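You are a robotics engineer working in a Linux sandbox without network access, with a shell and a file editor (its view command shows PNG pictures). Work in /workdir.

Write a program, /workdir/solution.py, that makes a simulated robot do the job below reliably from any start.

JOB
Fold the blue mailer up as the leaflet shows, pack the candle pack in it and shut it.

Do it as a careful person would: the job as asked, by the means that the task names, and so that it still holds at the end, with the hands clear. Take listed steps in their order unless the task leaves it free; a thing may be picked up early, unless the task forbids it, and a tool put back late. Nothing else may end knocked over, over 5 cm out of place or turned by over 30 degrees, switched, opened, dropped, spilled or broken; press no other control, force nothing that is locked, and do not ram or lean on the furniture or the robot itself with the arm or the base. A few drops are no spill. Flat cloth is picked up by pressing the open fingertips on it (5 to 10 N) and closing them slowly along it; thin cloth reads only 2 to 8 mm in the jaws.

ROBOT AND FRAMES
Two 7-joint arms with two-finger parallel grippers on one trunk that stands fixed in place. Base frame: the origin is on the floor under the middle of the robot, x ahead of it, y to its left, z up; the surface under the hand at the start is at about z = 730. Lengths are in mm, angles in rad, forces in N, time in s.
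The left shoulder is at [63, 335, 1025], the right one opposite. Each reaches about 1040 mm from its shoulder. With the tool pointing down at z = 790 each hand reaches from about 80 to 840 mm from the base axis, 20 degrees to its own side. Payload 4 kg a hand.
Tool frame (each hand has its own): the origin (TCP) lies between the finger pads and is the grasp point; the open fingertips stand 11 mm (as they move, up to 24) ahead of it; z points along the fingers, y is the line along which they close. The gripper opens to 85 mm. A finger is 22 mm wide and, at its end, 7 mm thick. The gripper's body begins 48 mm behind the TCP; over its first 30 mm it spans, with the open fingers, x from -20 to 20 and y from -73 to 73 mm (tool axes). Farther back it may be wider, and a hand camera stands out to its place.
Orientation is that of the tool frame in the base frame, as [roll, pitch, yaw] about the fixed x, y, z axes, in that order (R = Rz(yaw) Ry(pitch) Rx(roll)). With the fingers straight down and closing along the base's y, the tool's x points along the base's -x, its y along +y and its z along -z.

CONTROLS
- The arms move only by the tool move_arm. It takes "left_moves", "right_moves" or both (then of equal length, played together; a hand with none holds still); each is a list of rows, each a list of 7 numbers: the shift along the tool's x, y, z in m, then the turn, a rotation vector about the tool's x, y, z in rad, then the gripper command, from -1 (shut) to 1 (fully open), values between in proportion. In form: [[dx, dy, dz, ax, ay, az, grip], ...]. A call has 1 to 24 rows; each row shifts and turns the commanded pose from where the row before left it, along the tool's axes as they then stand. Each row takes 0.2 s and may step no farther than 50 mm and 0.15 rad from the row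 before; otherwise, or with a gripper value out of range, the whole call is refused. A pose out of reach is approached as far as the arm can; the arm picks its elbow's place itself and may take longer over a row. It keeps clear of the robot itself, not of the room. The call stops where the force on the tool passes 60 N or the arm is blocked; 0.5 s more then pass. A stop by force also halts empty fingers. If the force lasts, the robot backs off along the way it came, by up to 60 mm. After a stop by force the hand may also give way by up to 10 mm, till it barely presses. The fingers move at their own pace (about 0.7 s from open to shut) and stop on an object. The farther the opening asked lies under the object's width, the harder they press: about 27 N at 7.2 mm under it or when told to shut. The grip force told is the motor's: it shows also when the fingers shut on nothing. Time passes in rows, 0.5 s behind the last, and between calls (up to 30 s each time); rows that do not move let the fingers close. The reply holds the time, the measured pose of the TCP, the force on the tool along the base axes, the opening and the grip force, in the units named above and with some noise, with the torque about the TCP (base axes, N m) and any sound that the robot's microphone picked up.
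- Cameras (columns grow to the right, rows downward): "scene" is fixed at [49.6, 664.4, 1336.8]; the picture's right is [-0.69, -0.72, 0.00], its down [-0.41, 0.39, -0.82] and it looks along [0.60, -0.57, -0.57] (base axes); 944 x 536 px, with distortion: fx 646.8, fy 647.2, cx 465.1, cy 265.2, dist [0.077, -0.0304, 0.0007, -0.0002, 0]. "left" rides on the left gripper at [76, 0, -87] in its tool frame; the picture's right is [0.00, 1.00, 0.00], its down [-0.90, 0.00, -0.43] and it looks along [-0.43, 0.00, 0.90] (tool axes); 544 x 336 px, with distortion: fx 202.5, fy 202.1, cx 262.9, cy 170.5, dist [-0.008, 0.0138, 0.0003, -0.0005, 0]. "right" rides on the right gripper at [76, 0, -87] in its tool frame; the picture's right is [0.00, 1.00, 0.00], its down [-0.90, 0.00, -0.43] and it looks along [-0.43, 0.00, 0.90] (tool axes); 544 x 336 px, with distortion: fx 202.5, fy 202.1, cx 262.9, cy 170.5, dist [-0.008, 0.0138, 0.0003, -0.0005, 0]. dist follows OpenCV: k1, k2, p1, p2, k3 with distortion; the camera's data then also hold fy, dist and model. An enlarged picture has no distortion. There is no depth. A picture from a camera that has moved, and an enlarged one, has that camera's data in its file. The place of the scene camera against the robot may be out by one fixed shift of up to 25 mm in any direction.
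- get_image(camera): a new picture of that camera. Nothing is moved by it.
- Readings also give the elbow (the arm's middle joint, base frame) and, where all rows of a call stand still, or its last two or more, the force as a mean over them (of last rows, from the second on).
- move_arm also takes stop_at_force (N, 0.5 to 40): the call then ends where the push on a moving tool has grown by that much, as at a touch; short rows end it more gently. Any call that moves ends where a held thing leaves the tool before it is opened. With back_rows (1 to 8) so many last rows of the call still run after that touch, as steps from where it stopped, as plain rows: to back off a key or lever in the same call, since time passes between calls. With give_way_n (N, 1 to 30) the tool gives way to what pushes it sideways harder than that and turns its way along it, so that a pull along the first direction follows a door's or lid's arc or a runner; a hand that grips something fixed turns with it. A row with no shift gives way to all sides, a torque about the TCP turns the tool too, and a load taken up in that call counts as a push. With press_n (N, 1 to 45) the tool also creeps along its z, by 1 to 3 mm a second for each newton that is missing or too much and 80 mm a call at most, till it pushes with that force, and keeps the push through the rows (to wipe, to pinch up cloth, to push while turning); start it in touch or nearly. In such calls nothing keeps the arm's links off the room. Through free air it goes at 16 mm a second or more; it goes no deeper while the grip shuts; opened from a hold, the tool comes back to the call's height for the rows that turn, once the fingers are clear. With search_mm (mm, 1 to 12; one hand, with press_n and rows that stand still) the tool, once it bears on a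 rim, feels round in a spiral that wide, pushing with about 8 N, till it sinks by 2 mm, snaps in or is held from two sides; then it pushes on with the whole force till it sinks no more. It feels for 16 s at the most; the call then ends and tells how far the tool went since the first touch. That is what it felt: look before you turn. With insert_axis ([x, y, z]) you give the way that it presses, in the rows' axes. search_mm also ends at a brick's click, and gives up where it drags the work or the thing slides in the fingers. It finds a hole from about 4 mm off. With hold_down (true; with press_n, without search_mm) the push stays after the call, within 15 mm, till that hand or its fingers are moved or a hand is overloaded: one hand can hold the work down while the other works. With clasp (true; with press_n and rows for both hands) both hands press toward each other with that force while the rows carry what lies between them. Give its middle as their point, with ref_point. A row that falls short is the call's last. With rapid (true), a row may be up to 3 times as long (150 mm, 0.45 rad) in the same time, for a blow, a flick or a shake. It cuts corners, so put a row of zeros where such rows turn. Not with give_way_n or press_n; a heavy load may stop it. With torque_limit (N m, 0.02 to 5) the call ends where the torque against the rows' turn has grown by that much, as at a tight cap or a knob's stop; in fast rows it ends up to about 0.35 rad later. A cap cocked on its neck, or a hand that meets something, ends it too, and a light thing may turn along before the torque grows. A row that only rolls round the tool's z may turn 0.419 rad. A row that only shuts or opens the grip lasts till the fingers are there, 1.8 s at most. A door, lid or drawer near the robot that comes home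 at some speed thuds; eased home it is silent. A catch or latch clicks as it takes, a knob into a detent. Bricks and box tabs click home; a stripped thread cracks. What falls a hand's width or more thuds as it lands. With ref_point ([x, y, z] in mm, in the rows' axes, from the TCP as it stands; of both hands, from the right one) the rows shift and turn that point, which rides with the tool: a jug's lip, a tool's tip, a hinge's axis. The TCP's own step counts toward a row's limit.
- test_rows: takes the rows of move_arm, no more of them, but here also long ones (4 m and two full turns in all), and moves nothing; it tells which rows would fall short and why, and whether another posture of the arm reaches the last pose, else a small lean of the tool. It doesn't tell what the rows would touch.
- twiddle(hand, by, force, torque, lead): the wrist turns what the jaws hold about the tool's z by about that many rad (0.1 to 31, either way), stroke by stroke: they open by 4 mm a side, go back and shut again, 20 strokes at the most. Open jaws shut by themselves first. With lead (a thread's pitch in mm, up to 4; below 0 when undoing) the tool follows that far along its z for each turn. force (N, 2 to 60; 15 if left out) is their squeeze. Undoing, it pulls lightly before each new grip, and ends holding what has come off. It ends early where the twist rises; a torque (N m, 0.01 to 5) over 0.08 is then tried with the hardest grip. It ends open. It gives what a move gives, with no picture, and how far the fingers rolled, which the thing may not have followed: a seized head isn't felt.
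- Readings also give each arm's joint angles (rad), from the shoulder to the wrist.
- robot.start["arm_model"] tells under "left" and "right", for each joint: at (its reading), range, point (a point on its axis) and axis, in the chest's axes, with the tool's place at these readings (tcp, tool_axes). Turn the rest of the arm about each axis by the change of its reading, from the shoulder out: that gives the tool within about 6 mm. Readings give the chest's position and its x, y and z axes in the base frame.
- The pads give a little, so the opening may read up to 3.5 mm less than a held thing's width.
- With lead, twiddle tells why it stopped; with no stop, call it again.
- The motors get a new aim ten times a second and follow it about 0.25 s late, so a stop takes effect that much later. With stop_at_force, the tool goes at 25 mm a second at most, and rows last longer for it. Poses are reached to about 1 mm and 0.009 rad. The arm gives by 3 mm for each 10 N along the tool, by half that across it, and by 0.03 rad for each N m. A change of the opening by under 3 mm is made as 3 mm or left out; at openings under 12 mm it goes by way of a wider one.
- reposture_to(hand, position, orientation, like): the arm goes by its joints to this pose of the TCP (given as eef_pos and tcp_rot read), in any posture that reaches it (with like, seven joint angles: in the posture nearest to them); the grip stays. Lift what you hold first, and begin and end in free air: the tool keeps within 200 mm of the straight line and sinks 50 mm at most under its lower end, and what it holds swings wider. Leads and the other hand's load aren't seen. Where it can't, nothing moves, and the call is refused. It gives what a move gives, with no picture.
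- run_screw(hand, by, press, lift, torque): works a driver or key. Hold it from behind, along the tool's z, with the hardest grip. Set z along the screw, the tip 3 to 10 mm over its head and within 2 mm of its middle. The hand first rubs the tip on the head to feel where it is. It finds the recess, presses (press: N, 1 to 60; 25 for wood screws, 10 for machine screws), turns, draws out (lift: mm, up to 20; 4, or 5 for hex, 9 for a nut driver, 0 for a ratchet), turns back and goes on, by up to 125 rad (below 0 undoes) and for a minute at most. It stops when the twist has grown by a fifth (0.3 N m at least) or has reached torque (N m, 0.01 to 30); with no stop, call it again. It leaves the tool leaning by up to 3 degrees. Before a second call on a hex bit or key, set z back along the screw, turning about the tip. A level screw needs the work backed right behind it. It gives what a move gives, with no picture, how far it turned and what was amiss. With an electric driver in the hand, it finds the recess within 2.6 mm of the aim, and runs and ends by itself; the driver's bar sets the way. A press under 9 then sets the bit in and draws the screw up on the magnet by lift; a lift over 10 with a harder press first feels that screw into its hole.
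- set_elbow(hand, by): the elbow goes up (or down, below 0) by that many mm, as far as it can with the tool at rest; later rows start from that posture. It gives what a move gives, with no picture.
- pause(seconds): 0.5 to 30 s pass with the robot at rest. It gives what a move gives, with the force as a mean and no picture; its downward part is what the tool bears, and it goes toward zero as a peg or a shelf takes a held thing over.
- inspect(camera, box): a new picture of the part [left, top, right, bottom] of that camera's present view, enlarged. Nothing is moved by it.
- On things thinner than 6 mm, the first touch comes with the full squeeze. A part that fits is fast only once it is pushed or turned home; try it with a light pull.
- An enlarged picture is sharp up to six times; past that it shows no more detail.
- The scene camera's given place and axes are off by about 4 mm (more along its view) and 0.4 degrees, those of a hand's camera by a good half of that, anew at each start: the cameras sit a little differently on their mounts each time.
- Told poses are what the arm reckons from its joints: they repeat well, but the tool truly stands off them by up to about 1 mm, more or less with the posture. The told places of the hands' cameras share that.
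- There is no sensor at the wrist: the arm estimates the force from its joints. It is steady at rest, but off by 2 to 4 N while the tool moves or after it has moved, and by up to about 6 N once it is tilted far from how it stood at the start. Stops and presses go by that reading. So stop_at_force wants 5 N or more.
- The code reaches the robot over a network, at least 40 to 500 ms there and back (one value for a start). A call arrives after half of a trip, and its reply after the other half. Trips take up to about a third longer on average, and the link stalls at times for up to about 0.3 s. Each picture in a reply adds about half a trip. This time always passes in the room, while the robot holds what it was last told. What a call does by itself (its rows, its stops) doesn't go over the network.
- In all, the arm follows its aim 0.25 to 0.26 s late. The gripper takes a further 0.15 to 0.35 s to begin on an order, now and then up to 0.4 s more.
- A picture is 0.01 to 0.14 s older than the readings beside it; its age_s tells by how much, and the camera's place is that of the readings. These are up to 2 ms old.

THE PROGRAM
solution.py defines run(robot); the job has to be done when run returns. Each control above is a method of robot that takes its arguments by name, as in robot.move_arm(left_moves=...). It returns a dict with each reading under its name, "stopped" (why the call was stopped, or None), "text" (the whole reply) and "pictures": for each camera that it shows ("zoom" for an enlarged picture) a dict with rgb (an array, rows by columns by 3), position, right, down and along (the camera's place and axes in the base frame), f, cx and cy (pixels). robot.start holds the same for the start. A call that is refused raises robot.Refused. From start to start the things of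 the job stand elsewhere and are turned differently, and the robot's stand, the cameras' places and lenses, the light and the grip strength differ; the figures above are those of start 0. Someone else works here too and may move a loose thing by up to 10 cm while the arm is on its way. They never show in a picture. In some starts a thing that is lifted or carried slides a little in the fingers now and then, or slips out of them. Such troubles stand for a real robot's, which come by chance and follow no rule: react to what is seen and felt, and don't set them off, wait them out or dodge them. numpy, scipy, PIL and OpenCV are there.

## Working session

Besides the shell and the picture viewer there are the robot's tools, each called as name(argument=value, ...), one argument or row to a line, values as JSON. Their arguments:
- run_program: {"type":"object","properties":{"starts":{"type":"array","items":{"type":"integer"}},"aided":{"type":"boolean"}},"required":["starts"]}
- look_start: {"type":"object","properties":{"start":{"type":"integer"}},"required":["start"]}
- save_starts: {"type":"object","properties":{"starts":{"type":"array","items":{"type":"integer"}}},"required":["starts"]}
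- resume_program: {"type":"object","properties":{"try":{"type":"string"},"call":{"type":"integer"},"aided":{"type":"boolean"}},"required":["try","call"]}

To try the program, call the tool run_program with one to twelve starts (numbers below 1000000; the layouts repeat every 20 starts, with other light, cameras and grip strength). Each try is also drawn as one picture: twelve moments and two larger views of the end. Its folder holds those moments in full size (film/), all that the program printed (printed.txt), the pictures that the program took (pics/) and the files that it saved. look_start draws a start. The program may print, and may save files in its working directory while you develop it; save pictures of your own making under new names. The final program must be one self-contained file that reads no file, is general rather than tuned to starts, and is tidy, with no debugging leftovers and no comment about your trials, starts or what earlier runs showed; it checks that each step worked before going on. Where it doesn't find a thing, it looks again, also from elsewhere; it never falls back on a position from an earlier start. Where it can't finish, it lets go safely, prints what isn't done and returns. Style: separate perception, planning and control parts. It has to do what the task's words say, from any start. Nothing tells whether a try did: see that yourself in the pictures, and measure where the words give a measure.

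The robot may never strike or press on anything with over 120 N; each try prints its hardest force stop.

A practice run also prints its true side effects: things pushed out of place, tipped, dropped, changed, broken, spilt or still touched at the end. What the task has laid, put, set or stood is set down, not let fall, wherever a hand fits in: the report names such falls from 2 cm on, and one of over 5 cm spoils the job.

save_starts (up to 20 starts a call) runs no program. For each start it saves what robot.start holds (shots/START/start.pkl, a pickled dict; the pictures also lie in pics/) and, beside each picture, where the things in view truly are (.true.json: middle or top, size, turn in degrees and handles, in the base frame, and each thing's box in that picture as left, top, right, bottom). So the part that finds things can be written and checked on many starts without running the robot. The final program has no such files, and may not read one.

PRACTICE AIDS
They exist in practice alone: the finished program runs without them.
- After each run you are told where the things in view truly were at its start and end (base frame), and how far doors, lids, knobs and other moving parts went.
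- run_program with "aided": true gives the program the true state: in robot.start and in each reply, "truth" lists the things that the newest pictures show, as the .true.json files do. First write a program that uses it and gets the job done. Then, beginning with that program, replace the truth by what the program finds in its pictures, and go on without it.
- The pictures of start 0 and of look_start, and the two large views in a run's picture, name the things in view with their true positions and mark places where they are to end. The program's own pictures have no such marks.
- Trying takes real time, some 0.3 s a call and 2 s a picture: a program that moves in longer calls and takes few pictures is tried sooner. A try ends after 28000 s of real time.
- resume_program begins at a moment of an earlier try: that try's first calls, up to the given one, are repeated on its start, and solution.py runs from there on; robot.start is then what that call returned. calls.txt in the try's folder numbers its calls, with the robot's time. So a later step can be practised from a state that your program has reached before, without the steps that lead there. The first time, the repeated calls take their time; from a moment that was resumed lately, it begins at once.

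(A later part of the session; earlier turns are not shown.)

```bash
cd /workdir && cat src/3_planning.py src/4_control.py
```

```text
# ================================================================ planning: places on the table

FOLDING_ZONES = (215, -57, 57), (238, -14, 14), (160, -111, 105)


def pack_clearance(places, pack, zones):
    """Least gap between the pack and zones (half width, from Y, to Y) of a mailer at each of the places."""
    rim = np.array([(x, y, 0) for x in np.linspace(-.5, .5, 13) for y in (-.5, 0, .5)]) * PACK
    dx, dy = np.moveaxis(pack.world(rim)[:, :2] - places[..., None, :2], -1, 0)
    c, s = cos_sin(places[..., 2:])
    u, y = abs(dx * c + dy * s), dy * c - dx * s
    return np.min([np.hypot(np.maximum(u - half, 0), y - np.clip(y, low, high)) for half, low, high in zones], (0, -1))


def folding_place(home, span, pack, depth):
    """A place in easy reach of both arms, at or left of the blank's own spot, with room for the fingers and
    with `depth` left free before the leaflet."""
    places = grid(np.arange(400, 531, 10), home.y + np.arange(0, 161, 10), np.arange(-110, -69, 5))
    x, y, yaw = places.T
    room = pack_clearance(places, pack, FOLDING_ZONES)
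    lack = np.maximum(15 - room, 0) + np.maximum(span[0] + 140 - x, 0) + np.maximum(x + depth - span[1], 0)
    cost = ((x - 490 + np.maximum(y - 150, 0) / 2) / 30) ** 2 + ((y - home.y) / 70) ** 2 + ((y - 60) / 100) ** 2 + ((yaw + 90) / 10) ** 2
    return Frame(*places[np.argmin(cost + 10 * lack)])


def sliding_route(start, goal, span, pack):
    """Places through which the blank slides from start to goal without brushing the pack."""
    start, goal = np.array(start), np.array(goal)
    zones = (215, -57, 57), (146, -111, 125)
    detours = grid(np.arange(-60, 61, 20), np.arange(0, 121, 20), np.linspace(-.5, .5, 5) * (goal - start)[2])
    middles = (start + goal) / 2 + detours
    routes = np.concatenate([np.linspace(start, middles, 9, axis=1), np.linspace(middles, goal, 9, axis=1)], 1)
    wanted = min(10, pack_clearance(start, pack, zones))
    c, s = np.abs(cos_sin(routes[..., 2]))
    lack = np.maximum(wanted - pack_clearance(routes, pack, zones), 0)
    lack += np.maximum(routes[..., 0] + 215 * c + 57 * s + 5 - span[1], 0)
    best = routes[np.argmin(np.linalg.norm(detours, axis=1) + 20 * lack.sum(1))]
    return [Frame(*place) for place in best[2::3]]


def closing_place(home, span):
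    """A place far enough out for both wrists to follow the lid toward the robot."""
    y = np.clip(home.y - 90, 10, 85)
    return Frame(min(545 + 0.3 * abs(y - 10), span[1] - 115), y, -90)


# ================================================================ planning: hand poses

VIEW = Way(210, -30, 190, 180, 30, 0)
HIGH_VIEW = VIEW._replace(z=240)
SIDE_VIEW = VIEW._replace(azimuth=270)
PACK_VIEW = VIEW._replace(u=100, y=0)
RIGHT_SHOULDER = vec(63, -335, 1025)
BACK_HINGE = vec(0, 56.5, CARD / 2)
SIDE_HINGE = vec(95.6, CARD / 2)
LID_HINGE = vec(0, 57.5, 56.6)


def axes_of(way):
    return tool_axes((way.azimuth, *(way.lean * ray(way.toward))))


def aligned(tip, wrist, camera, opening, near):
    """The hand with its wrist and its camera lying from the fingertips in the given directions."""
    azimuth, *lean = tool_turn(np.column_stack([camera, np.cross(camera, wrist), -wrist]), near)
    return Way(*tip, azimuth, np.hypot(*lean), np.degrees(np.arctan2(lean[1], lean[0])), opening)


def drawn_back(way, by):
    return Way(*(vec(*way[:3]) - by * axes_of(way)[:, 2]), *way[3:])


def lowered(way, by):
    return way._replace(z=way.z - by)


def turned(way, pivot, turn):
    axes = turn @ axes_of(way)
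    return aligned(pivot + turn @ (vec(*way[:3]) - pivot), -axes[:, 2], axes[:, 0], way.opening, way.azimuth)


def pad_at(point, out, azimuth, lean, tilt, opening):
    """The hand with the lower edge of one pad at a point. That pad is the one toward `out`; the wrist leans
    that way by `lean` and toward the camera by `tilt`."""
    camera = vec(*ray(azimuth), 0)
    (cl, sl), (ct, st) = cos_sin(lean), cos_sin(tilt)
    across, up = out * cl - Z * sl, out * sl + Z * cl
    tip = vec(*point) - across * opening / 2 + up * 11 * abs(st)
    return aligned(tip, up * ct + camera * st, camera * ct - up * st, opening, azimuth)


def tip_at(point, normal, azimuth, lean, toward):
    """The shut hand with its fingertips touching a face at a point."""
    way = Way(0, 0, 0, azimuth, lean, toward)
    slope = np.abs(normal @ axes_of(way))
    return Way(*(point + normal * (11 * slope[0] + 7.5 * slope[1])), *way[3:])


def edge_lift(hinge, length, bite):
    """Three paths of (distance from the middle, height) for a pad that raises a flat panel: down and against its
    cut edge; up by friction, just enough to break the crease; under the sprung edge and on to upright."""
    def arc(steps):
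        return [(hinge + length * ray(a)[0] - into, max(length * ray(a)[1] - under, 0)) for a, into, under in steps]

    edge = hinge + length
    press = [(edge + 7, 14), (edge + 5, 1), (edge + 3, -1.5), (edge - bite, -1.5)]
    crack = arc([(a, bite + 2.5, .6) for a in np.linspace(0, 35, 5)[1:]] + [(30, 0, 0)])
    crack += [(edge + 4, length * ray(23)[1]), (edge + 4, 1)]
    stand = arc(((12, 3.5, 10), (25, 3.5, 11), (40, 3.5, 11), (55, 2, 11), (70, 0, 13))) + [(hinge + 4, length - 16)]
    return press, crack, stand


def blank_hold(box):
    """The right hand's fingertips on the base, leaning the way that leaves its arm neither folded nor stretched."""
    def strain(way):
        pose = box.pose('right', way)
        return abs(np.linalg.norm(pose.tip - 330 * tool_axes(pose.turn)[:, 2] - RIGHT_SHOULDER) - 430)

    return min((Way(30, 25, -5, toward + 220, 38, toward) for toward in range(-110, -9, 10)), key=strain)


def facing_robot(box, way):
    """The same grip with the left hand rolled half round, where the wrist could not turn to it otherwise."""
    return way._replace(azimuth=way.azimuth + 180) if box.yaw > -40 else way


def ear_pad(box, u, z):
    return facing_robot(box, pad_at((u, 80, z), X, 90, 3, 0, OPEN))


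def ear_grip(wall, ear, opening=0, off=0, slant=38):
    """Pinches a back ear, with the wrist slanting toward the lid."""
    turn = rot(X, wall) @ rot(-Y, ear)
    c, s = cos_sin(slant)
    return aligned(BACK_HINGE + 92.4 * X + turn @ vec(21, 24, off), turn @ vec(c, s, 0), turn @ vec(-s, c, 0),
                   opening, 90 + wall)


def ear_handle(box, wall, ear, opening=0, off=0):
    return facing_robot(box, ear_grip(wall, ear, opening, off, 15))


def ear_swing(wall):
    """Swings the back wall by an ear, which unfolds as the wall rises, so that the wrist stays up."""
    return ear_grip(wall, np.interp(wall, (0, 55, 90, 130, 150), (60, 55, 20, -12, -29)))


def front_pad(out, z, tilt=0):
    return pad_at((48, -out, z), -Y, 180, 3, tilt, OPEN)


def front_push(wall):
    c, s = cos_sin(wall)
    return pad_at((52, -56.5 - 42 * c - 1.5 * s, 1.5 + 42 * s - 1.5 * c), -Y, 180, 0, -25, 30)


def front_grip(opening=0, z=34):
    return pad_at((58, -56.5 - opening / 2, z), -Y, 180, 0, -28, opening)


def ear_push(end, ear):
    """Fingertips on the outer face of the 'front' or 'back' ear."""
    if end == 'back':
        stages = (-35, -15, 5, 25, 45, 70, 90, 115, 145)
        wall, mirror = 84, vec(1, 1, 1)
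        lean = np.interp(ear, stages, (45, 45, 45, 43, 42, 40, 36, 30, 30))
        toward = np.interp(ear, stages, (30, 25, 5, -20, -30, -40, -48, -60, -70))
    else:
        wall, mirror = 90, vec(1, -1, 1)
        lean, toward = 18, np.interp(ear, (-20, 90, 145), (-22, 0, 25))
    turn = rot(X, wall) @ rot(-Y, ear)
    point = BACK_HINGE + 92.4 * X + turn @ vec(38, 22, -CARD / 2)
    return tip_at(mirror * point, mirror * (turn @ -Z), 180, lean, toward)


def side_pad(u, z, lean, opening=40, tilt=8):
    """The hand across a side wall, with its outer pad at (u, z)."""
    return pad_at((u, 0, z), X, 270, lean, tilt, opening)


def inner_face(outer, total, reach):
    """A point on the inner wall, given the outer wall's angle and the sum of the side's three folds."""
    return SIDE_HINGE + 55.4 * ray(outer) + 6.6 * ray(outer + 8) + reach * ray(total) + CARD / 2 * ray(total - 90)


def side_scoop(angle):
    """The outer finger under the free edge of a side that is still straight."""
    return side_pad(*(SIDE_HINGE + 115.5 * ray(angle) + CARD / 2 * ray(angle - 90) - 17 * ray(60)), 30)


def side_grip(outer, total, opening=0):
    middle = SIDE_HINGE + 55.4 * ray(outer) + 6.6 * ray((outer + total) / 2) + 34 * ray(total)
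    return side_pad(*(middle + opening / 2 * ray(total - 90)), 90 - total, opening)


def side_crease(outer, total, lean=0):
    """The outer finger on the inner wall."""
    return side_pad(*inner_face(outer, total, 40), lean)


def side_push(outer, total, lean, reach=30):
    """The inner finger on the inner wall, while the outer finger stands behind the fold."""
    return side_pad(*(inner_face(outer, total, reach) + 43 * ray(-lean)), lean)


def over_pack(box, pack, z, opening=0, lean=0):
    """The right hand across the pack, turned as little as may be from how it will set it into the mailer."""
    yaw = box.yaw + (pack.yaw - box.yaw + 90) % 180 - 90
    return pack._replace(yaw=yaw).pose('right', Way(0, 0, z, 180, lean, -150 - yaw, opening))


def over_base(u, y, z, opening=0):
    """The hand over the base, leaning away from the open lid."""
    return Way(u, y, z, 180, 7, -90, opening)


def lid_axes(angle):
    return rot(X, 90 + angle)


def flap_point(lid, flap, u, reach, depth=0):
    return LID_HINGE + lid_axes(lid) @ vec(u, 109.6, 0) + lid_axes(lid + flap) @ vec(0, reach, depth)


def flap_grip(lid, flap, opening=0):
    turn = lid_axes(lid + flap)
    c, s = cos_sin(25)
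    return aligned(flap_point(lid, flap, 45, 24), turn @ vec(s, c, 0), turn @ vec(-c, s, 0), opening, 180)


def wing_grip(lid, wing, opening=0):
    turn = lid_axes(lid) @ rot(-Y, wing)
    c, s = cos_sin(8)
    tip = LID_HINGE + lid_axes(lid) @ vec(84.6, 0, 0) + turn @ vec(38, 72, 0)
    return aligned(tip, turn @ vec(s, c, 0), turn @ vec(-c, s, 0), opening, 180 - wing)


def astride(y, z, opening=66):
    """One pad at (y, z) before the tuck flap, the other finger over the lid."""
    return pad_at((8, y, z), -Y, 0, 0, 24, opening)


def flap_push(lid, flap):
    return astride(*flap_point(lid, flap, 0, 36, -CARD / 2)[1:])


def flap_is_in(folds):
    _, y, z = flap_point(folds['lid'], folds['flap'], 0, 49.8)
    return y > -62 and z < 52


def backstop(u, y, z):
    return Way(u, y, z, 270, 40, 23, 26)


def lid_push(lid, into=0):
    turn = lid_axes(lid)
    return tip_at(LID_HINGE + turn @ vec(55, 78, into - CARD / 2), turn @ -Z, 270, 28, 10)


# ================================================================ control: the arms

class Arms:
    """Turns fingertip poses into rows for move_arm and keeps track of the commanded poses."""

    ELBOW_HEIGHT = {'left': 1130, 'right': 1175}

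    def __init__(self, robot):
        self.robot = robot
        self.reading = robot.start
        self.aim = {}
        self.clicked = False
        for hand in HANDS:
            wrist = np.degrees(self.reading[hand + '_joint angles'][6])
            self.adopt(hand, SIGN[hand] * (wrist + 28), float(np.clip(self.opening(hand), 0, OPEN)))

    def opening(self, hand):
        return self.reading[hand + '_opening']

    def force(self, hand):
        return np.array(self.reading[hand + '_ft_force'])

    def pinches_card(self, hand):
        return self.aim[hand].opening == 0 and 0.5 * CARD < self.opening(hand) < 2.5 * CARD

    def grips_pack(self, hand):
        return self.aim[hand].opening == 0 and abs(self.opening(hand) - PACK[1]) < 8

    def adopt(self, hand, azimuth, opening):
        """Takes the measured pose as the commanded one."""
        axes = Rotation.from_euler('xyz', self.reading[hand + '_tcp_rot']).as_matrix()
        tip = np.array(self.reading[hand + '_eef_pos']) + axes[:, 2] * tip_ahead(opening)
        self.aim[hand] = Pose(tip, tool_turn(axes, azimuth), opening)

    @staticmethod
    def between(a, b, part):
        return Pose(*(p + (q - p) * part for p, q in zip(a, b)))

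    @staticmethod
    def row(a, b):
        axes_a, axes_b = tool_axes(a.turn), tool_axes(b.turn)
        shift = b.tip - axes_b[:, 2] * tip_ahead(b.opening) - a.tip + axes_a[:, 2] * tip_ahead(a.opening)
        turn = Rotation.from_matrix(axes_a.T @ axes_b).as_rotvec()
        return [*map(float, axes_a.T @ shift / 1000), *map(float, turn), float(b.opening / OPEN * 2 - 1)]

    def row_count(self, a, b, step):
        sixths = np.array([self.row(self.between(a, b, k / 6), self.between(a, b, (k + 1) / 6)) for k in range(6)])
        shift = 6000 * np.linalg.norm(sixths[:, :3], axis=1).max()
        turn = 6 * np.linalg.norm(sixths[:, 3:6], axis=1).max()
        only_rolls = shift < 1e-6 and np.abs(sixths[:, 3:5]).max() < 1e-9
        rows = max(shift / step, turn / (0.4 if only_rolls else 0.14), abs(b.opening - a.opening) / 30, 1)
        return int(np.ceil(rows - 1e-6))

    def move(self, paths, step=45, touch=None):
        """Plays the hands' lists of poses together, in rows of at most `step` mm; with `touch`, only up to a push
        of that many newtons."""
        tracks = {hand: [self.aim[hand]] for hand in paths}
        for k in range(max(map(len, paths.values()))):
            goals = {hand: path[min(k, len(path) - 1)] for hand, path in paths.items()}
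            count = max(self.row_count(tracks[hand][-1], goals[hand], step) for hand in paths)
            for hand, track in tracks.items():
                track += [self.between(track[-1], goals[hand], (i + 1) / count) for i in range(count)]
        for first in range(0, len(track) - 1, 24):
            parts = {hand: track[first:first + 25] for hand, track in tracks.items()}
            rows = {hand + '_moves': list(map(self.row, part, part[1:])) for hand, part in parts.items()}
            self.reading = self.robot.move_arm(**rows, **({'stop_at_force': touch} if touch else {}))
            self.clicked |= 'click' in self.reading['text']
            self.aim.update({hand: part[-1] for hand, part in parts.items()})
            stop = self.reading['stopped'] or ('out of reach' if 'out of reach' in self.reading['text'] else None)
            if not stop:
                continue
            number = re.search(r'in row (\d+)', stop)
            reached = min(first + (int(number.group(1)) if number else 24), len(track) - 1)
            for hand, track in tracks.items():
                self.adopt(hand, track[reached].turn[0], track[reached].opening)
            if 'left the tool' in stop:
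                rest = {hand: track[reached + 1:] or track[-1:] for hand, track in tracks.items()}
                return self.move(rest, step, touch)
            if touch and number:
                return
            raise Failed(stop)

    def roll(self, hand, azimuth):
        """Turns a hand about its own axis."""
        aim = self.aim[hand]
        self.move({hand: [aim._replace(turn=vec(azimuth, *aim.turn[1:]))]})

    def posture(self, hand, pose):
        """Goes to a pose with the wrist bent the natural way and the elbow out and low."""
        aim, axes = self.aim[hand], tool_axes(pose.turn)
        if np.abs(pose.turn - aim.turn).max() < 30 and self.reading[hand + '_joint angles'][5] > 0.5:
            self.move({hand: [pose._replace(opening=aim.opening)]})
        else:
            like = np.radians([-42, 74, -105, 104, 57, 79, SIGN[hand] * pose.turn[0] - 60])
            self.reading = self.robot.reposture_to(
                hand=hand, position=(pose.tip - axes[:, 2] * tip_ahead(aim.opening)).tolist(),
                orientation=Rotation.from_matrix(axes).as_euler('xyz').tolist(), like=like.tolist())
            self.adopt(hand, pose.turn[0], aim.opening)
        self.set_elbow(hand)

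    def set_elbow(self, hand, height=None):
        rise = (height or self.ELBOW_HEIGHT[hand]) - self.reading[hand + '_elbow'][2]
        if abs(rise) > 25:
            self.reading = self.robot.set_elbow(hand=hand, by=float(rise))

    def bear(self, hand, force):
        """Shifts the aim of a hand that presses on something until it feels the given force."""
        for _ in range(3):
            miss = self.force(hand) - force
            if np.linalg.norm(miss) > 4:
                self.move({hand: [self.aim[hand]._replace(tip=self.aim[hand].tip + miss * vec(.45, .5, .6))]}, 6)

    def wait(self, seconds):
        self.reading = self.robot.pause(seconds=seconds)
```

```bash
cd /workdir && cat src/5_job.py
```

```text
# ================================================================ control: the job

class Job:
    """Runs the steps in the leaflet's order. Each looks first, checks its result and is repeated if it failed."""

    TRIES = 4

    def __init__(self, robot):
        self.robot, self.arms, self.eyes = robot, Arms(robot), Eyes(robot)
        self.box, self.folds = Frame(450, 50, -90), dict(FLAT)
        self.home = self.span = self.pack = self.holder = None
        self.worked, self.tries = (), 0

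    def steps(self):
        """Each step with what it is for and the folds that it works on."""
        return [('find the mailer and the candle pack', self.survey, ()),
                ('slide the blank into reach', self.slide_blank, ('back', 'left back ear')),
                ('raise the back wall', self.raise_back, ('back', 'left back ear', 'right back ear')),
                ('raise the front wall', self.raise_front, ('front',)),
                *((f'turn in the {hand} ears', partial(self.turn_ears, hand), (f'{hand} back ear', f'{hand} front ear'))
                  for hand in ('right', 'left')),
                *((f'roll in the {hand} side', partial(self.roll_side, hand), (f'{hand} outer', f'{hand} inner'))
                  for hand in ('left', 'right')),
                ('put the candle pack in', self.put_pack, ()),
                ('fold the tuck flap', self.crease_flap, ('flap',)),
                ('fold the wings and shut the lid', self.shut_lid, ('lid', 'flap', 'left wing', 'right wing'))]

    def run(self, first=0):
        steps = self.steps()[first:]
        for index, (name, step, self.worked) in enumerate(steps):
            for self.tries in range(self.TRIES):
                try:
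                    if self.tries and self.home:
                        self.find_mailer()
                    step()
                    break
                except (Failed, self.robot.Refused) as trouble:
                    print(f'Could not {name}: {trouble}')
                    self.let_go()
            else:
                print('Not done:', '; '.join(name for name, *_ in steps[index:]))
                return
        print('The mailer is folded, packed and shut.')

    # ---------------------------------------------------------------- moving and looking

    def go(self, step=45, touch=None, **paths):
        self.arms.move({hand: [way if isinstance(way, Pose) else self.box.pose(hand, way)
                               for way in (path if isinstance(path, list) else [path])]
                        for hand, path in paths.items()}, step, touch)

    def do(self, hand, path, step=45):
        self.go(step, **{hand: path})

    def both(self, path, step=45):
        self.go(step, left=path, right=path)

    def roll(self, hand, azimuth):
        self.arms.roll(hand, self.box.pose(hand, VIEW._replace(azimuth=azimuth)).turn[0])

    def stand_by(self, hand, way=VIEW):
        """Brings a free hand to where it sees the mailer, in a posture that suits the work ahead."""
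        self.arms.posture(hand, self.square().pose(hand, way))

    def square(self):
        return self.box._replace(yaw=-90)

    def overview(self, way=VIEW):
        for hand in HANDS:
            self.stand_by(hand, way)

    def let_go(self):
        """Takes the load off the hands, opens them, draws them back and lifts them clear."""
        self.holder = None
        for hand in HANDS:
            self.arms.adopt(hand, self.arms.aim[hand].turn[0], self.arms.aim[hand].opening)
            aim, clear = self.arms.aim[hand], self.square().pose(hand, HIGH_VIEW)
            loose = aim._replace(opening=min(max(aim.opening, self.arms.opening(hand) + 16), OPEN))
            back = loose._replace(tip=loose.tip - 60 * tool_axes(loose.turn)[:, 2])
            clear = Pose(clear.tip, vec(aim.turn[0], *clear.turn[1:]), loose.opening)
            high = clear._replace(tip=vec(*back.tip[:2], clear.tip[2]))
            for path in ([aim] + [loose] * 4 + [back], [high], [clear]) if aim.tip[2] < TABLE + 185 else ([clear],):
                try:
                    self.do(hand, path, 30)
                    self.arms.set_elbow(hand)
                except (Failed, self.robot.Refused) as trouble:
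                    print(f'The {hand} hand was held up while leaving: {trouble}')

    def look(self, doubtful=()):
        """Measures the mailer's place and folds; returns how far it is from where it was expected."""
        expected = self.box
        self.box, self.folds = self.eyes.mailer(self.eyes.views(), self.box, self.folds, doubtful)
        return self.box.gap(expected)

    def find_mailer(self):
        """Looks for the mailer from high up, and from other places if it isn't seen."""
        for shift in (0, -130, 130):
            for hand in HANDS:
                self.arms.posture(hand, Frame(self.box.x, self.box.y + shift, -90).pose(hand, HIGH_VIEW))
            with suppress(Failed):
                self.box, self.folds = self.eyes.mailer(self.eyes.views(), self.home and self.box, self.folds, self.worked)
                return
        raise Failed('the mailer is not in sight')

    def see_pack(self, bottom=0):
        """Looks at the pack with the right hand's camera; tells whether it was seen clearly."""
        pack, clear = self.eyes.pack(*self.eyes.views(['right']), bottom)
        self.pack = pack or self.pack
        return clear

    def find_pack(self):
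        """Looks for the pack over the best guess at its place, then to either side of that."""
        for shift in (0, 0, 120, -120):
            self.arms.posture('right', Frame(self.pack.x, self.pack.y + shift, -90).pose('right', PACK_VIEW))
            if self.see_pack():
                return
        raise Failed('the candle pack is not in sight')

    def pack_place(self):
        """The pack's X and Y in the mailer's frame."""
        return self.box.local(self.pack.world((0, 0, 0)))[:2]

    def confirm(self):
        """A last look before a hand touches."""
        self.require(self.look() < 6, 'the mailer has moved')

    @staticmethod
    def require(condition, trouble):
        if not condition:
            raise Failed(trouble)

    def pinch(self, hand, way, what):
        self.do(hand, [way] * 3, 15)
        self.require(self.arms.pinches_card(hand), f'{what} is not between the fingers')

    def hold_front(self, hand):
        """Has this hand pinch the front wall; the other one lets go of it afterwards."""
        if self.holder == hand and self.arms.pinches_card(hand):
            return
        self.stand_by(hand)
        self.look()
        self.do(hand, drawn_back(front_grip(30), 60)._replace(opening=30))
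        self.confirm()
        self.do(hand, front_grip(30), 30)
        self.pinch(hand, front_grip(), 'the front wall')
        self.release_front()
        self.holder = hand

    def release_front(self):
        if self.holder:
            self.do(self.holder, [front_grip(0, 36)] + [front_grip(24, 36)] * 3
                    + [drawn_back(front_grip(24, 36), 60), VIEW], 30)
        self.holder = None

    def regrip_front(self):
        """Sets the holding hand anew where the mailer has shifted in it."""
        loose = self.box.pose(self.holder, front_grip(24))
        self.do(self.holder, [front_grip()] + [loose] * 3)
        self.look()
        self.do(self.holder, front_grip(24))
        self.pinch(self.holder, front_grip(), 'the front wall')

    def carry(self, route):
        """Slides the mailer along by its front wall, which the left hand holds."""
        self.do('left', [place.pose('left', front_grip()) for place in route], 15)
        self.box = route[-1]
        self.stand_by('right')
        if self.look() > 3:
            self.regrip_front()

    def make_room(self):
        """Moves the mailer where it has come too near to the robot or the pack."""
        self.find_pack()
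        goal = folding_place(self.home, self.span, self.pack, 150)
        if goal.x > self.box.x + 20 or pack_clearance(np.array(self.box), self.pack, FOLDING_ZONES) < 6:
            self.carry(sliding_route(self.box, goal, self.span, self.pack))

    # ---------------------------------------------------------------- the steps

    def survey(self):
        self.find_mailer()
        middle, views = Frame(*self.box.world((0, 40, 0))[:2], -90), []
        for way in (Way(140, -40, 170, 250, 12, 20), Way(140, 40, 170, 110, 12, -20), HIGH_VIEW):
            self.go(**{hand: middle.pose(hand, way) for hand in HANDS})
            views += self.eyes.views()
        self.eyes.calibrate(views, self.box)
        self.span = self.eyes.table_span(views, self.box)
        self.pack = self.eyes.pack(views[-1])[0] or middle._replace(y=middle.y - 280)
        self.home = self.box

    def slide_blank(self):
        """Uses a back ear as a handle: lifts the lid off the table by it and slides the blank into place."""
        self.find_pack()
        self.overview()
        self.look()
        route = sliding_route(self.box, folding_place(self.home, self.span, self.pack, 200), self.span, self.pack)
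        handle = partial(ear_handle, self.box)
        self.take_ear(handle)
        self.do('left', [handle(wall, 90) for wall in np.linspace(self.folds['back'], 28, 4)[1:]])
        self.do('left', [place.pose('left', handle(wall, 90)) for place, wall in zip(route, range(30, 46, 3))], 20)
        self.box = route[-1]
        self.folds.update({'back': 18, 'left back ear': 58})
        self.require(self.arms.pinches_card('left'), 'the back ear slipped out')
        self.do('left', [handle(35, 112), handle(22, 75)] + [handle(20, 65, 22)] * 3, 20)
        self.do('left', [drawn_back(handle(20, 65, 22), 110)])
        self.overview()
        self.require(self.look(self.worked) < 25, 'it is not in its place')

    def take_ear(self, grip):
        """Pinches the left back ear; one that lies flat is first stood up, with the blank held down."""
        wall, ear = self.folds['back'], self.folds['left back ear']
        if wall > 10 or ear > 30:
            self.arms.posture('left', self.box.pose('left', drawn_back(grip(wall, ear, 28), 130)))
            self.do('left', drawn_back(grip(wall, ear, 28), 65))
            self.confirm()
            self.do('left', grip(wall, ear, 28), 25)
            return self.pinch('left', grip(wall, ear), 'the back ear')
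        hold, pad = blank_hold(self.box), partial(ear_pad, self.box)
        press, crack, stand = edge_lift(92.4, 53.1, 4.5 + 0.7 * self.tries)
        self.arms.posture('left', self.box.pose('left', pad(155, 150)))
        self.go(left=pad(155, 60), right=hold._replace(z=50))
        self.confirm()
        self.do('right', hold, 15)
        self.confirm()
        self.do('left', [pad(*p) for p in press], 20)
        self.do('left', [pad(*p) for p in crack], 8)
        self.do('left', [pad(*p) for p in stand], 8)
        self.do('left', grip(0, 90, OPEN, 40), 15)
        self.pinch('left', grip(0, 90), 'the back ear')
        self.do('right', [drawn_back(hold, 40), self.square().pose('right', VIEW)])

    def raise_back(self):
        """Overfolds the wall by its ear and waits for the crease to set, so that it springs back to upright."""
        self.take_ear(ear_grip)
        self.do('left', [ear_swing(wall) for wall in np.linspace(self.folds['back'], 56, 5)[1:]])
        self.arms.set_elbow('left', 1075 + 0.8 * self.box.y)
        self.do('left', [ear_swing(wall) for wall in range(64, 137, 8)])
        self.do('left', [ear_swing(wall) for wall in (143, 150, 152)])
        self.folds.update({'back': 86, 'left back ear': 5, 'right back ear': -12})
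        self.require(self.arms.pinches_card('left'), 'the back ear slipped out')
        self.arms.wait(30)
        self.do('left', [ear_grip(*s) for s in ((143, -22), (130, -12), (115, 0), (100, 8), (92, 10))])
        self.do('left', [ear_grip(92, 10, 30)] * 3)
        self.do('left', [drawn_back(ear_grip(92, 10, 30), 70), VIEW])
        self.look(self.worked)
        self.require(self.folds['back'] > 74, 'it does not stay up')

    def raise_front(self):
        """Presses the base down, lifts the wall by its edge, overfolds it and keeps hold of it."""
        self.stand_by('left')
        self.stand_by('right', SIDE_VIEW)
        self.look()
        hold = Way(15, 18, 16, 270, 37, -7)
        press, crack, stand = edge_lift(56.5, 54.5, 6 + 0.7 * self.tries)
        self.go(left=front_pad(122, 70), right=drawn_back(hold, 100))
        self.confirm()
        self.do('right', hold)
        self.do('right', hold._replace(u=18, y=13, z=-13), 12)
        self.arms.bear('right', rot(Z, self.box.yaw) @ vec(0, 5, 42))
        self.confirm()
        self.do('left', [front_pad(*p) for p in press], 20)
        self.do('left', [front_pad(*p) for p in crack], 8)
        self.do('left', [front_pad(*p, tilt) for p, tilt in zip(stand, (0, 0, 0, 0, -6, -12))], 8)
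        self.do('left', [front_push(118)] * 4)
        self.do('left', [front_push(wall) for wall in range(130, 161, 10)], 12)
        self.arms.wait(15)
        self.do('left', [front_push(wall) for wall in range(150, 79, -10)], 15)
        self.do('left', front_grip(30))
        self.pinch('left', front_grip(), 'the front wall')
        self.holder = 'left'
        self.folds.update({'front': 90, 'left front ear': -25, 'right front ear': -25})
        self.do('right', [hold, drawn_back(hold, 100), SIDE_VIEW])

    def turn_ears(self, hand):
        """Pushes each ear nearly flat against its wall, so that it springs back to a right angle."""
        self.hold_front(OTHER[hand])
        if hand == 'right':
            self.make_room()
        for end in ('back', 'front'):
            if self.folds[f'{hand} {end} ear'] < 70:
                self.stand_by(hand)
                self.look()
                first = ear_push(end, -40)
                self.do(hand, [drawn_back(first, 75), first])
                self.do(hand, [ear_push(end, ear) for ear in np.linspace(-20, 167, 13)], 15)
                self.arms.wait(2)
                self.do(hand, [ear_push(end, ear) for ear in np.linspace(150, 70, 5)], 20)
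                self.do(hand, [drawn_back(ear_push(end, 70), 80), VIEW])
                self.folds[f'{hand} {end} ear'] = 85
        self.look(self.worked)
        self.require(min(self.folds[ear] for ear in self.worked) >= 70, 'an ear stands out')

    def roll_side(self, hand):
        holder = OTHER[hand]
        self.hold_front(holder)
        if hand == 'right':
            self.make_room()
        self.stand_by(hand, SIDE_VIEW)
        self.look()
        self.do(holder, front_grip(0, 25), 8)
        if self.folds[hand + ' outer'] < 25:
            self.crease_side(hand)
        if self.folds[holder + ' inner'] < 60:
            self.straighten_back(hand)
        self.stand_by(hand, SIDE_VIEW)
        self.look()
        self.tuck_side(hand)
        self.do(holder, front_grip(0, 31), 8)
        self.folds.update({f'{hand} {part}': 90 for part in ('outer', 'top', 'inner', 'front ear', 'back ear')})
        self.folds.update(back=90, front=90)
        self.look()
        self.require(self.arms.clicked, 'the tabs did not click')

    def crease_side(self, hand):
        """Tips the mailer to get a finger under the side, pulls the side upright and creases its top inward."""
        holder = OTHER[hand]
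        self.do(hand, side_pad(235, 130, 0))
        for _ in range(3):
            tipped = turned(front_grip(0, 36), vec(95.6, 0, 0), rot(Y, 5))
            self.go(**{hand: side_pad(225, 45, 30), holder: tipped})
            self.do(hand, [side_pad(218, 12, 30), side_pad(199, 10, 30)], 20)
            self.do(holder, [front_grip(), front_grip(0, 25)], 10)
            self.do(hand, [side_scoop(18), side_grip(15, 60, 40)], 15)
            self.do(hand, [side_grip(15, 60)] * 3)
            if self.arms.pinches_card(hand):
                break
            self.do(hand, side_pad(235, 130, 0))
            self.regrip_front()
        self.require(self.arms.pinches_card(hand), 'the side is not between the fingers')
        self.do(hand, [side_grip(*s) for s in ((25, 60), (35, 62), (50, 70), (70, 85), (88, 103))], 15)
        self.require(self.arms.pinches_card(hand), 'the side slipped out')
        self.do(hand, [side_crease(88, 103)] * 2)
        self.do(hand, [side_crease(91, total) for total in range(110, 211, 20)], 12)
        self.do(hand, [side_crease(*s) for s in ((88, 185), (78, 160), (65, 135, 5), (52, 112, 15), (38, 88, 30))], 15)
        self.do(hand, [side_crease(38, 88, 30)._replace(z=125), SIDE_VIEW])
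        self.folds.update({hand + ' outer': 43, hand + ' top': 40, hand + ' inner': 12})

    def straighten_back(self, hand):
        """Nudges the open lid forward, so that the back wall stands upright and its ears clear the side."""
        def behind(u, y, z):
            return Way(u, y, z, 270, 0, 0, 40)

        self.do(hand, [behind(120, 0, 235), behind(45, 170, 235), behind(45, 170, 185)])
        self.do(hand, behind(45, 35, 188), 25)
        self.do(hand, behind(45, 110, 188), 12)
        self.do(hand, [behind(45, 110, 240), behind(180, 0, 240)])
        self.folds['back'] = 88

    def tuck_side(self, hand):
        """Rolls the inner wall over and down between the fingers, squeezes it and presses its tabs home."""
        self.arms.clicked = False
        self.do(hand, [side_pad(200, 125, 30), side_push(44, 60, 42, 40)])
        self.do(hand, side_push(44, 90, 42, 27), 20)
        self.do(hand, [side_push(*s) for s in ((50, 112, 42, 27), (58, 128, 42, 28), (70, 152, 40))], 12)
        self.do(hand, [side_push(80, 170, 32), side_push(88, 185, 22)], 12)
        self.do(hand, [side_pad(97.8, 38, 10), side_pad(97.8, 24, 0), side_pad(97.8, 8, 0)], 8)
        self.do(hand, [side_pad(97.3, 8, 0, 28)] * 2)
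        self.do(hand, [side_pad(92.3, 8, 0, 0)] * 4)
        self.do(hand, [side_pad(92.3, 8, 0, 0)] + [side_pad(106, 8, 0, 28)] * 3)
        self.do(hand, [side_pad(106, 72, 0, 28), side_pad(86, 72, 0, 0, 0), side_pad(86, 64, 0, 0, 0)])
        self.do(hand, side_pad(86, 44, 0, 0, 0), 4)
        self.do(hand, [side_pad(86, 100, 0, 0), SIDE_VIEW])

    def put_pack(self):
        self.release_front()
        self.stand_by('left')
        self.find_pack()
        if (np.abs(self.pack_place()) < (30, 25)).all():
            self.retake_pack()
        else:
            self.bring_pack()
        self.confirm()
        self.require(self.see_pack(86) and self.arms.grips_pack('right'), 'it slipped out')
        u = self.box.local(self.arms.aim['right'].tip)[0] - self.pack_place()[0]
        self.do('right', over_base(u, -8, 80), 30)
        self.go(12, 9, right=over_base(u, -5, 17))
        height = self.box.local(self.arms.aim['right'].tip)[2] + 6
        self.do('right', [over_base(u, -5, height, 64)] * 3)
        self.do('right', [over_base(u, -8, 70, 64), over_base(0, -25, 130, 64)], 30)
        self.look()
        self.require(self.see_pack(CARD) and abs(self.pack_place()[0]) < 6, 'it is not in the middle')
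        self.do('right', VIEW)

    def bring_pack(self):
        """Takes the pack from the table and carries it round the open lid to over the base."""
        self.do('right', over_pack(self.box, self.pack, 150, 80, 15))
        for _ in range(4):
            expected = self.pack
            self.do('right', over_pack(self.box, self.pack, 65, 80))
            self.require(self.see_pack(), 'it is no longer under the hand')
            if np.hypot(self.pack.x - expected.x, self.pack.y - expected.y) < 8:
                break
        at = partial(over_pack, self.box, self.pack)
        self.do('right', [at(50, 80), at(25, 80)] + [at(14)] * 4)
        self.require(self.arms.grips_pack('right'), 'it is not between the fingers')
        self.do('right', at(45), 15)
        u, y = self.pack_place()
        lifted = Way(max(u, 215), y - 30, 160, self.arms.aim['right'].turn[0] - self.box.yaw)
        self.do('right', [lifted, over_base(235, -25, 160), over_base(150, -25, 110), over_base(0, -20, 100)], 30)

    def retake_pack(self):
        """Lifts the pack out of the mailer again."""
        self.do('right', [over_base(100, -25, 150, 70), over_base(0, -25, 130, 70)])
        self.require(self.see_pack(CARD), 'it is not seen in the mailer')
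        u, y = self.pack_place()
        self.do('right', [over_base(u, y - 3, 70, 70), over_base(u, y, 25, 70)] + [over_base(u, y, 17)] * 4, 30)
        self.require(self.arms.grips_pack('right'), 'it is not between the fingers')
        self.do('right', [over_base(u, -8, 80), over_base(0, -20, 100)], 20)

    def crease_flap(self):
        """Slides the mailer to where it is shut and bends the tuck flap, which springs most of the way back."""
        self.hold_front('left')
        self.carry([closing_place(self.home, self.span)])
        self.do('left', front_grip(0, 28), 8)
        near = flap_grip(0, self.folds['flap'], 40)
        self.do('right', [drawn_back(near, 70)._replace(u=170), drawn_back(near, 70), near])
        self.pinch('right', near._replace(opening=0), 'the flap')
        self.do('right', [flap_grip(-flap / 9, flap) for flap in (15, 30, 45, 60, 78)])
        self.require(self.arms.pinches_card('right'), 'the flap slipped out')
        self.do('right', [flap_grip(0, flap) for flap in (55, 35, 20)])
        off = flap_grip(0, 24, 30)
        self.do('right', [off] * 3 + [drawn_back(off, 60), HIGH_VIEW])
        self.release_front()
        self.folds['flap'] = 28

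    def shut_lid(self):
        self.overview(VIEW._replace(z=220))
        self.look()
        if self.folds['lid'] < 50:
            self.enter_wings()
        elif not flap_is_in(self.folds):
            self.meet_flap()
        if not flap_is_in(self.folds):
            self.enter_flap()
        else:
            self.stand_by('right', SIDE_VIEW)
            self.do('right', lid_push(self.folds['lid'], -30), 30)
        self.do('right', [lid_push(84), lid_push(90), lid_push(90, 11)], 8)
        self.arms.wait(8)
        self.do('right', [lid_push(90, -30), SIDE_VIEW], 20)
        self.folds.update(lid=90, flap=90)
        self.look(('lid', 'flap'))
        self.require(self.folds['lid'] > 85 and flap_is_in(self.folds), 'the lid is not down')

    def enter_wings(self):
        """Each hand folds a wing; together they swing the lid until the wings are between the side walls."""
        lid, wing = self.folds['lid'], np.mean([self.folds[hand + ' wing'] for hand in HANDS])
        near = wing_grip(lid, wing, 30)
        self.both(drawn_back(near, 70), 30)
        self.confirm()
        self.both([near] + [near._replace(opening=0)] * 3, 30)
        self.require(all(map(self.arms.pinches_card, HANDS)), 'a wing is not between the fingers')
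        self.both([wing_grip(*s) for s in np.linspace((lid, wing), (0, 96), 5)[1:]])
        for hand in HANDS:
            self.arms.set_elbow(hand, 1195)
        self.both([lowered(wing_grip(lid, 95), 3) for lid in (10, 20, 28)])
        self.both([lowered(wing_grip(lid, 95), 4) for lid in (36, 42, 46)])
        self.folds.update({'lid': 47, 'flap': 33, 'left wing': 88, 'right wing': 88})
        self.require(all(map(self.arms.pinches_card, HANDS)), 'a wing slipped out')
        loose = wing_grip(46, 92, 14)
        leave = [lowered(wing_grip(46, 94), 1)] + [loose] * 3 + [drawn_back(loose, 45)]
        self.do('left', leave, 30)
        self.meet_flap()
        self.do('right', leave + [Way(170, -60, 170, 90, 28, -10, 26)], 30)
        self.roll('right', 180)

    def meet_flap(self):
        """Sets the left hand on the flap, where it keeps the lid from springing open."""
        touch = flap_push(self.folds['lid'], self.folds['flap'])
        self.do('left', Way(130, -70, 195, 60, 25, -30, 30), 30)
        self.do('left', [drawn_back(touch, 50), touch], 25)

    def enter_flap(self):
        """The left hand folds the flap in behind the front wall while the right one keeps the mailer from sliding."""
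        folding = np.linspace((self.folds['lid'] + 2, self.folds['flap']), (56, 113), 6)[1:]
        self.look()
        self.roll('right', 270)
        self.arms.set_elbow('right', 1200)
        self.do('right', [backstop(150, 70, 130), backstop(60, 95, 70), backstop(0, 85, 38), backstop(-12, 70.5, 34)], 30)
        self.do('left', [flap_push(*s) for s in folding], 6)
        self.do('left', [astride(-43, 74), astride(-44, 68), astride(-45.5, 62)], 4)
        self.do('right', [backstop(-12, 85, 38), backstop(60, 95, 80), lid_push(66, -30), lid_push(68)], 30)
        self.do('right', lid_push(77), 8)
        self.folds.update(lid=70, flap=100)
        self.require(self.arms.force('right')[2] < 12, 'the flap is caught on the front wall')
        self.do('left', [astride(-58, 66, 80)] * 2 + [astride(-58, 130, 80), VIEW._replace(azimuth=0, lean=10)], 30)


def run(robot):
    Job(robot).run()
```

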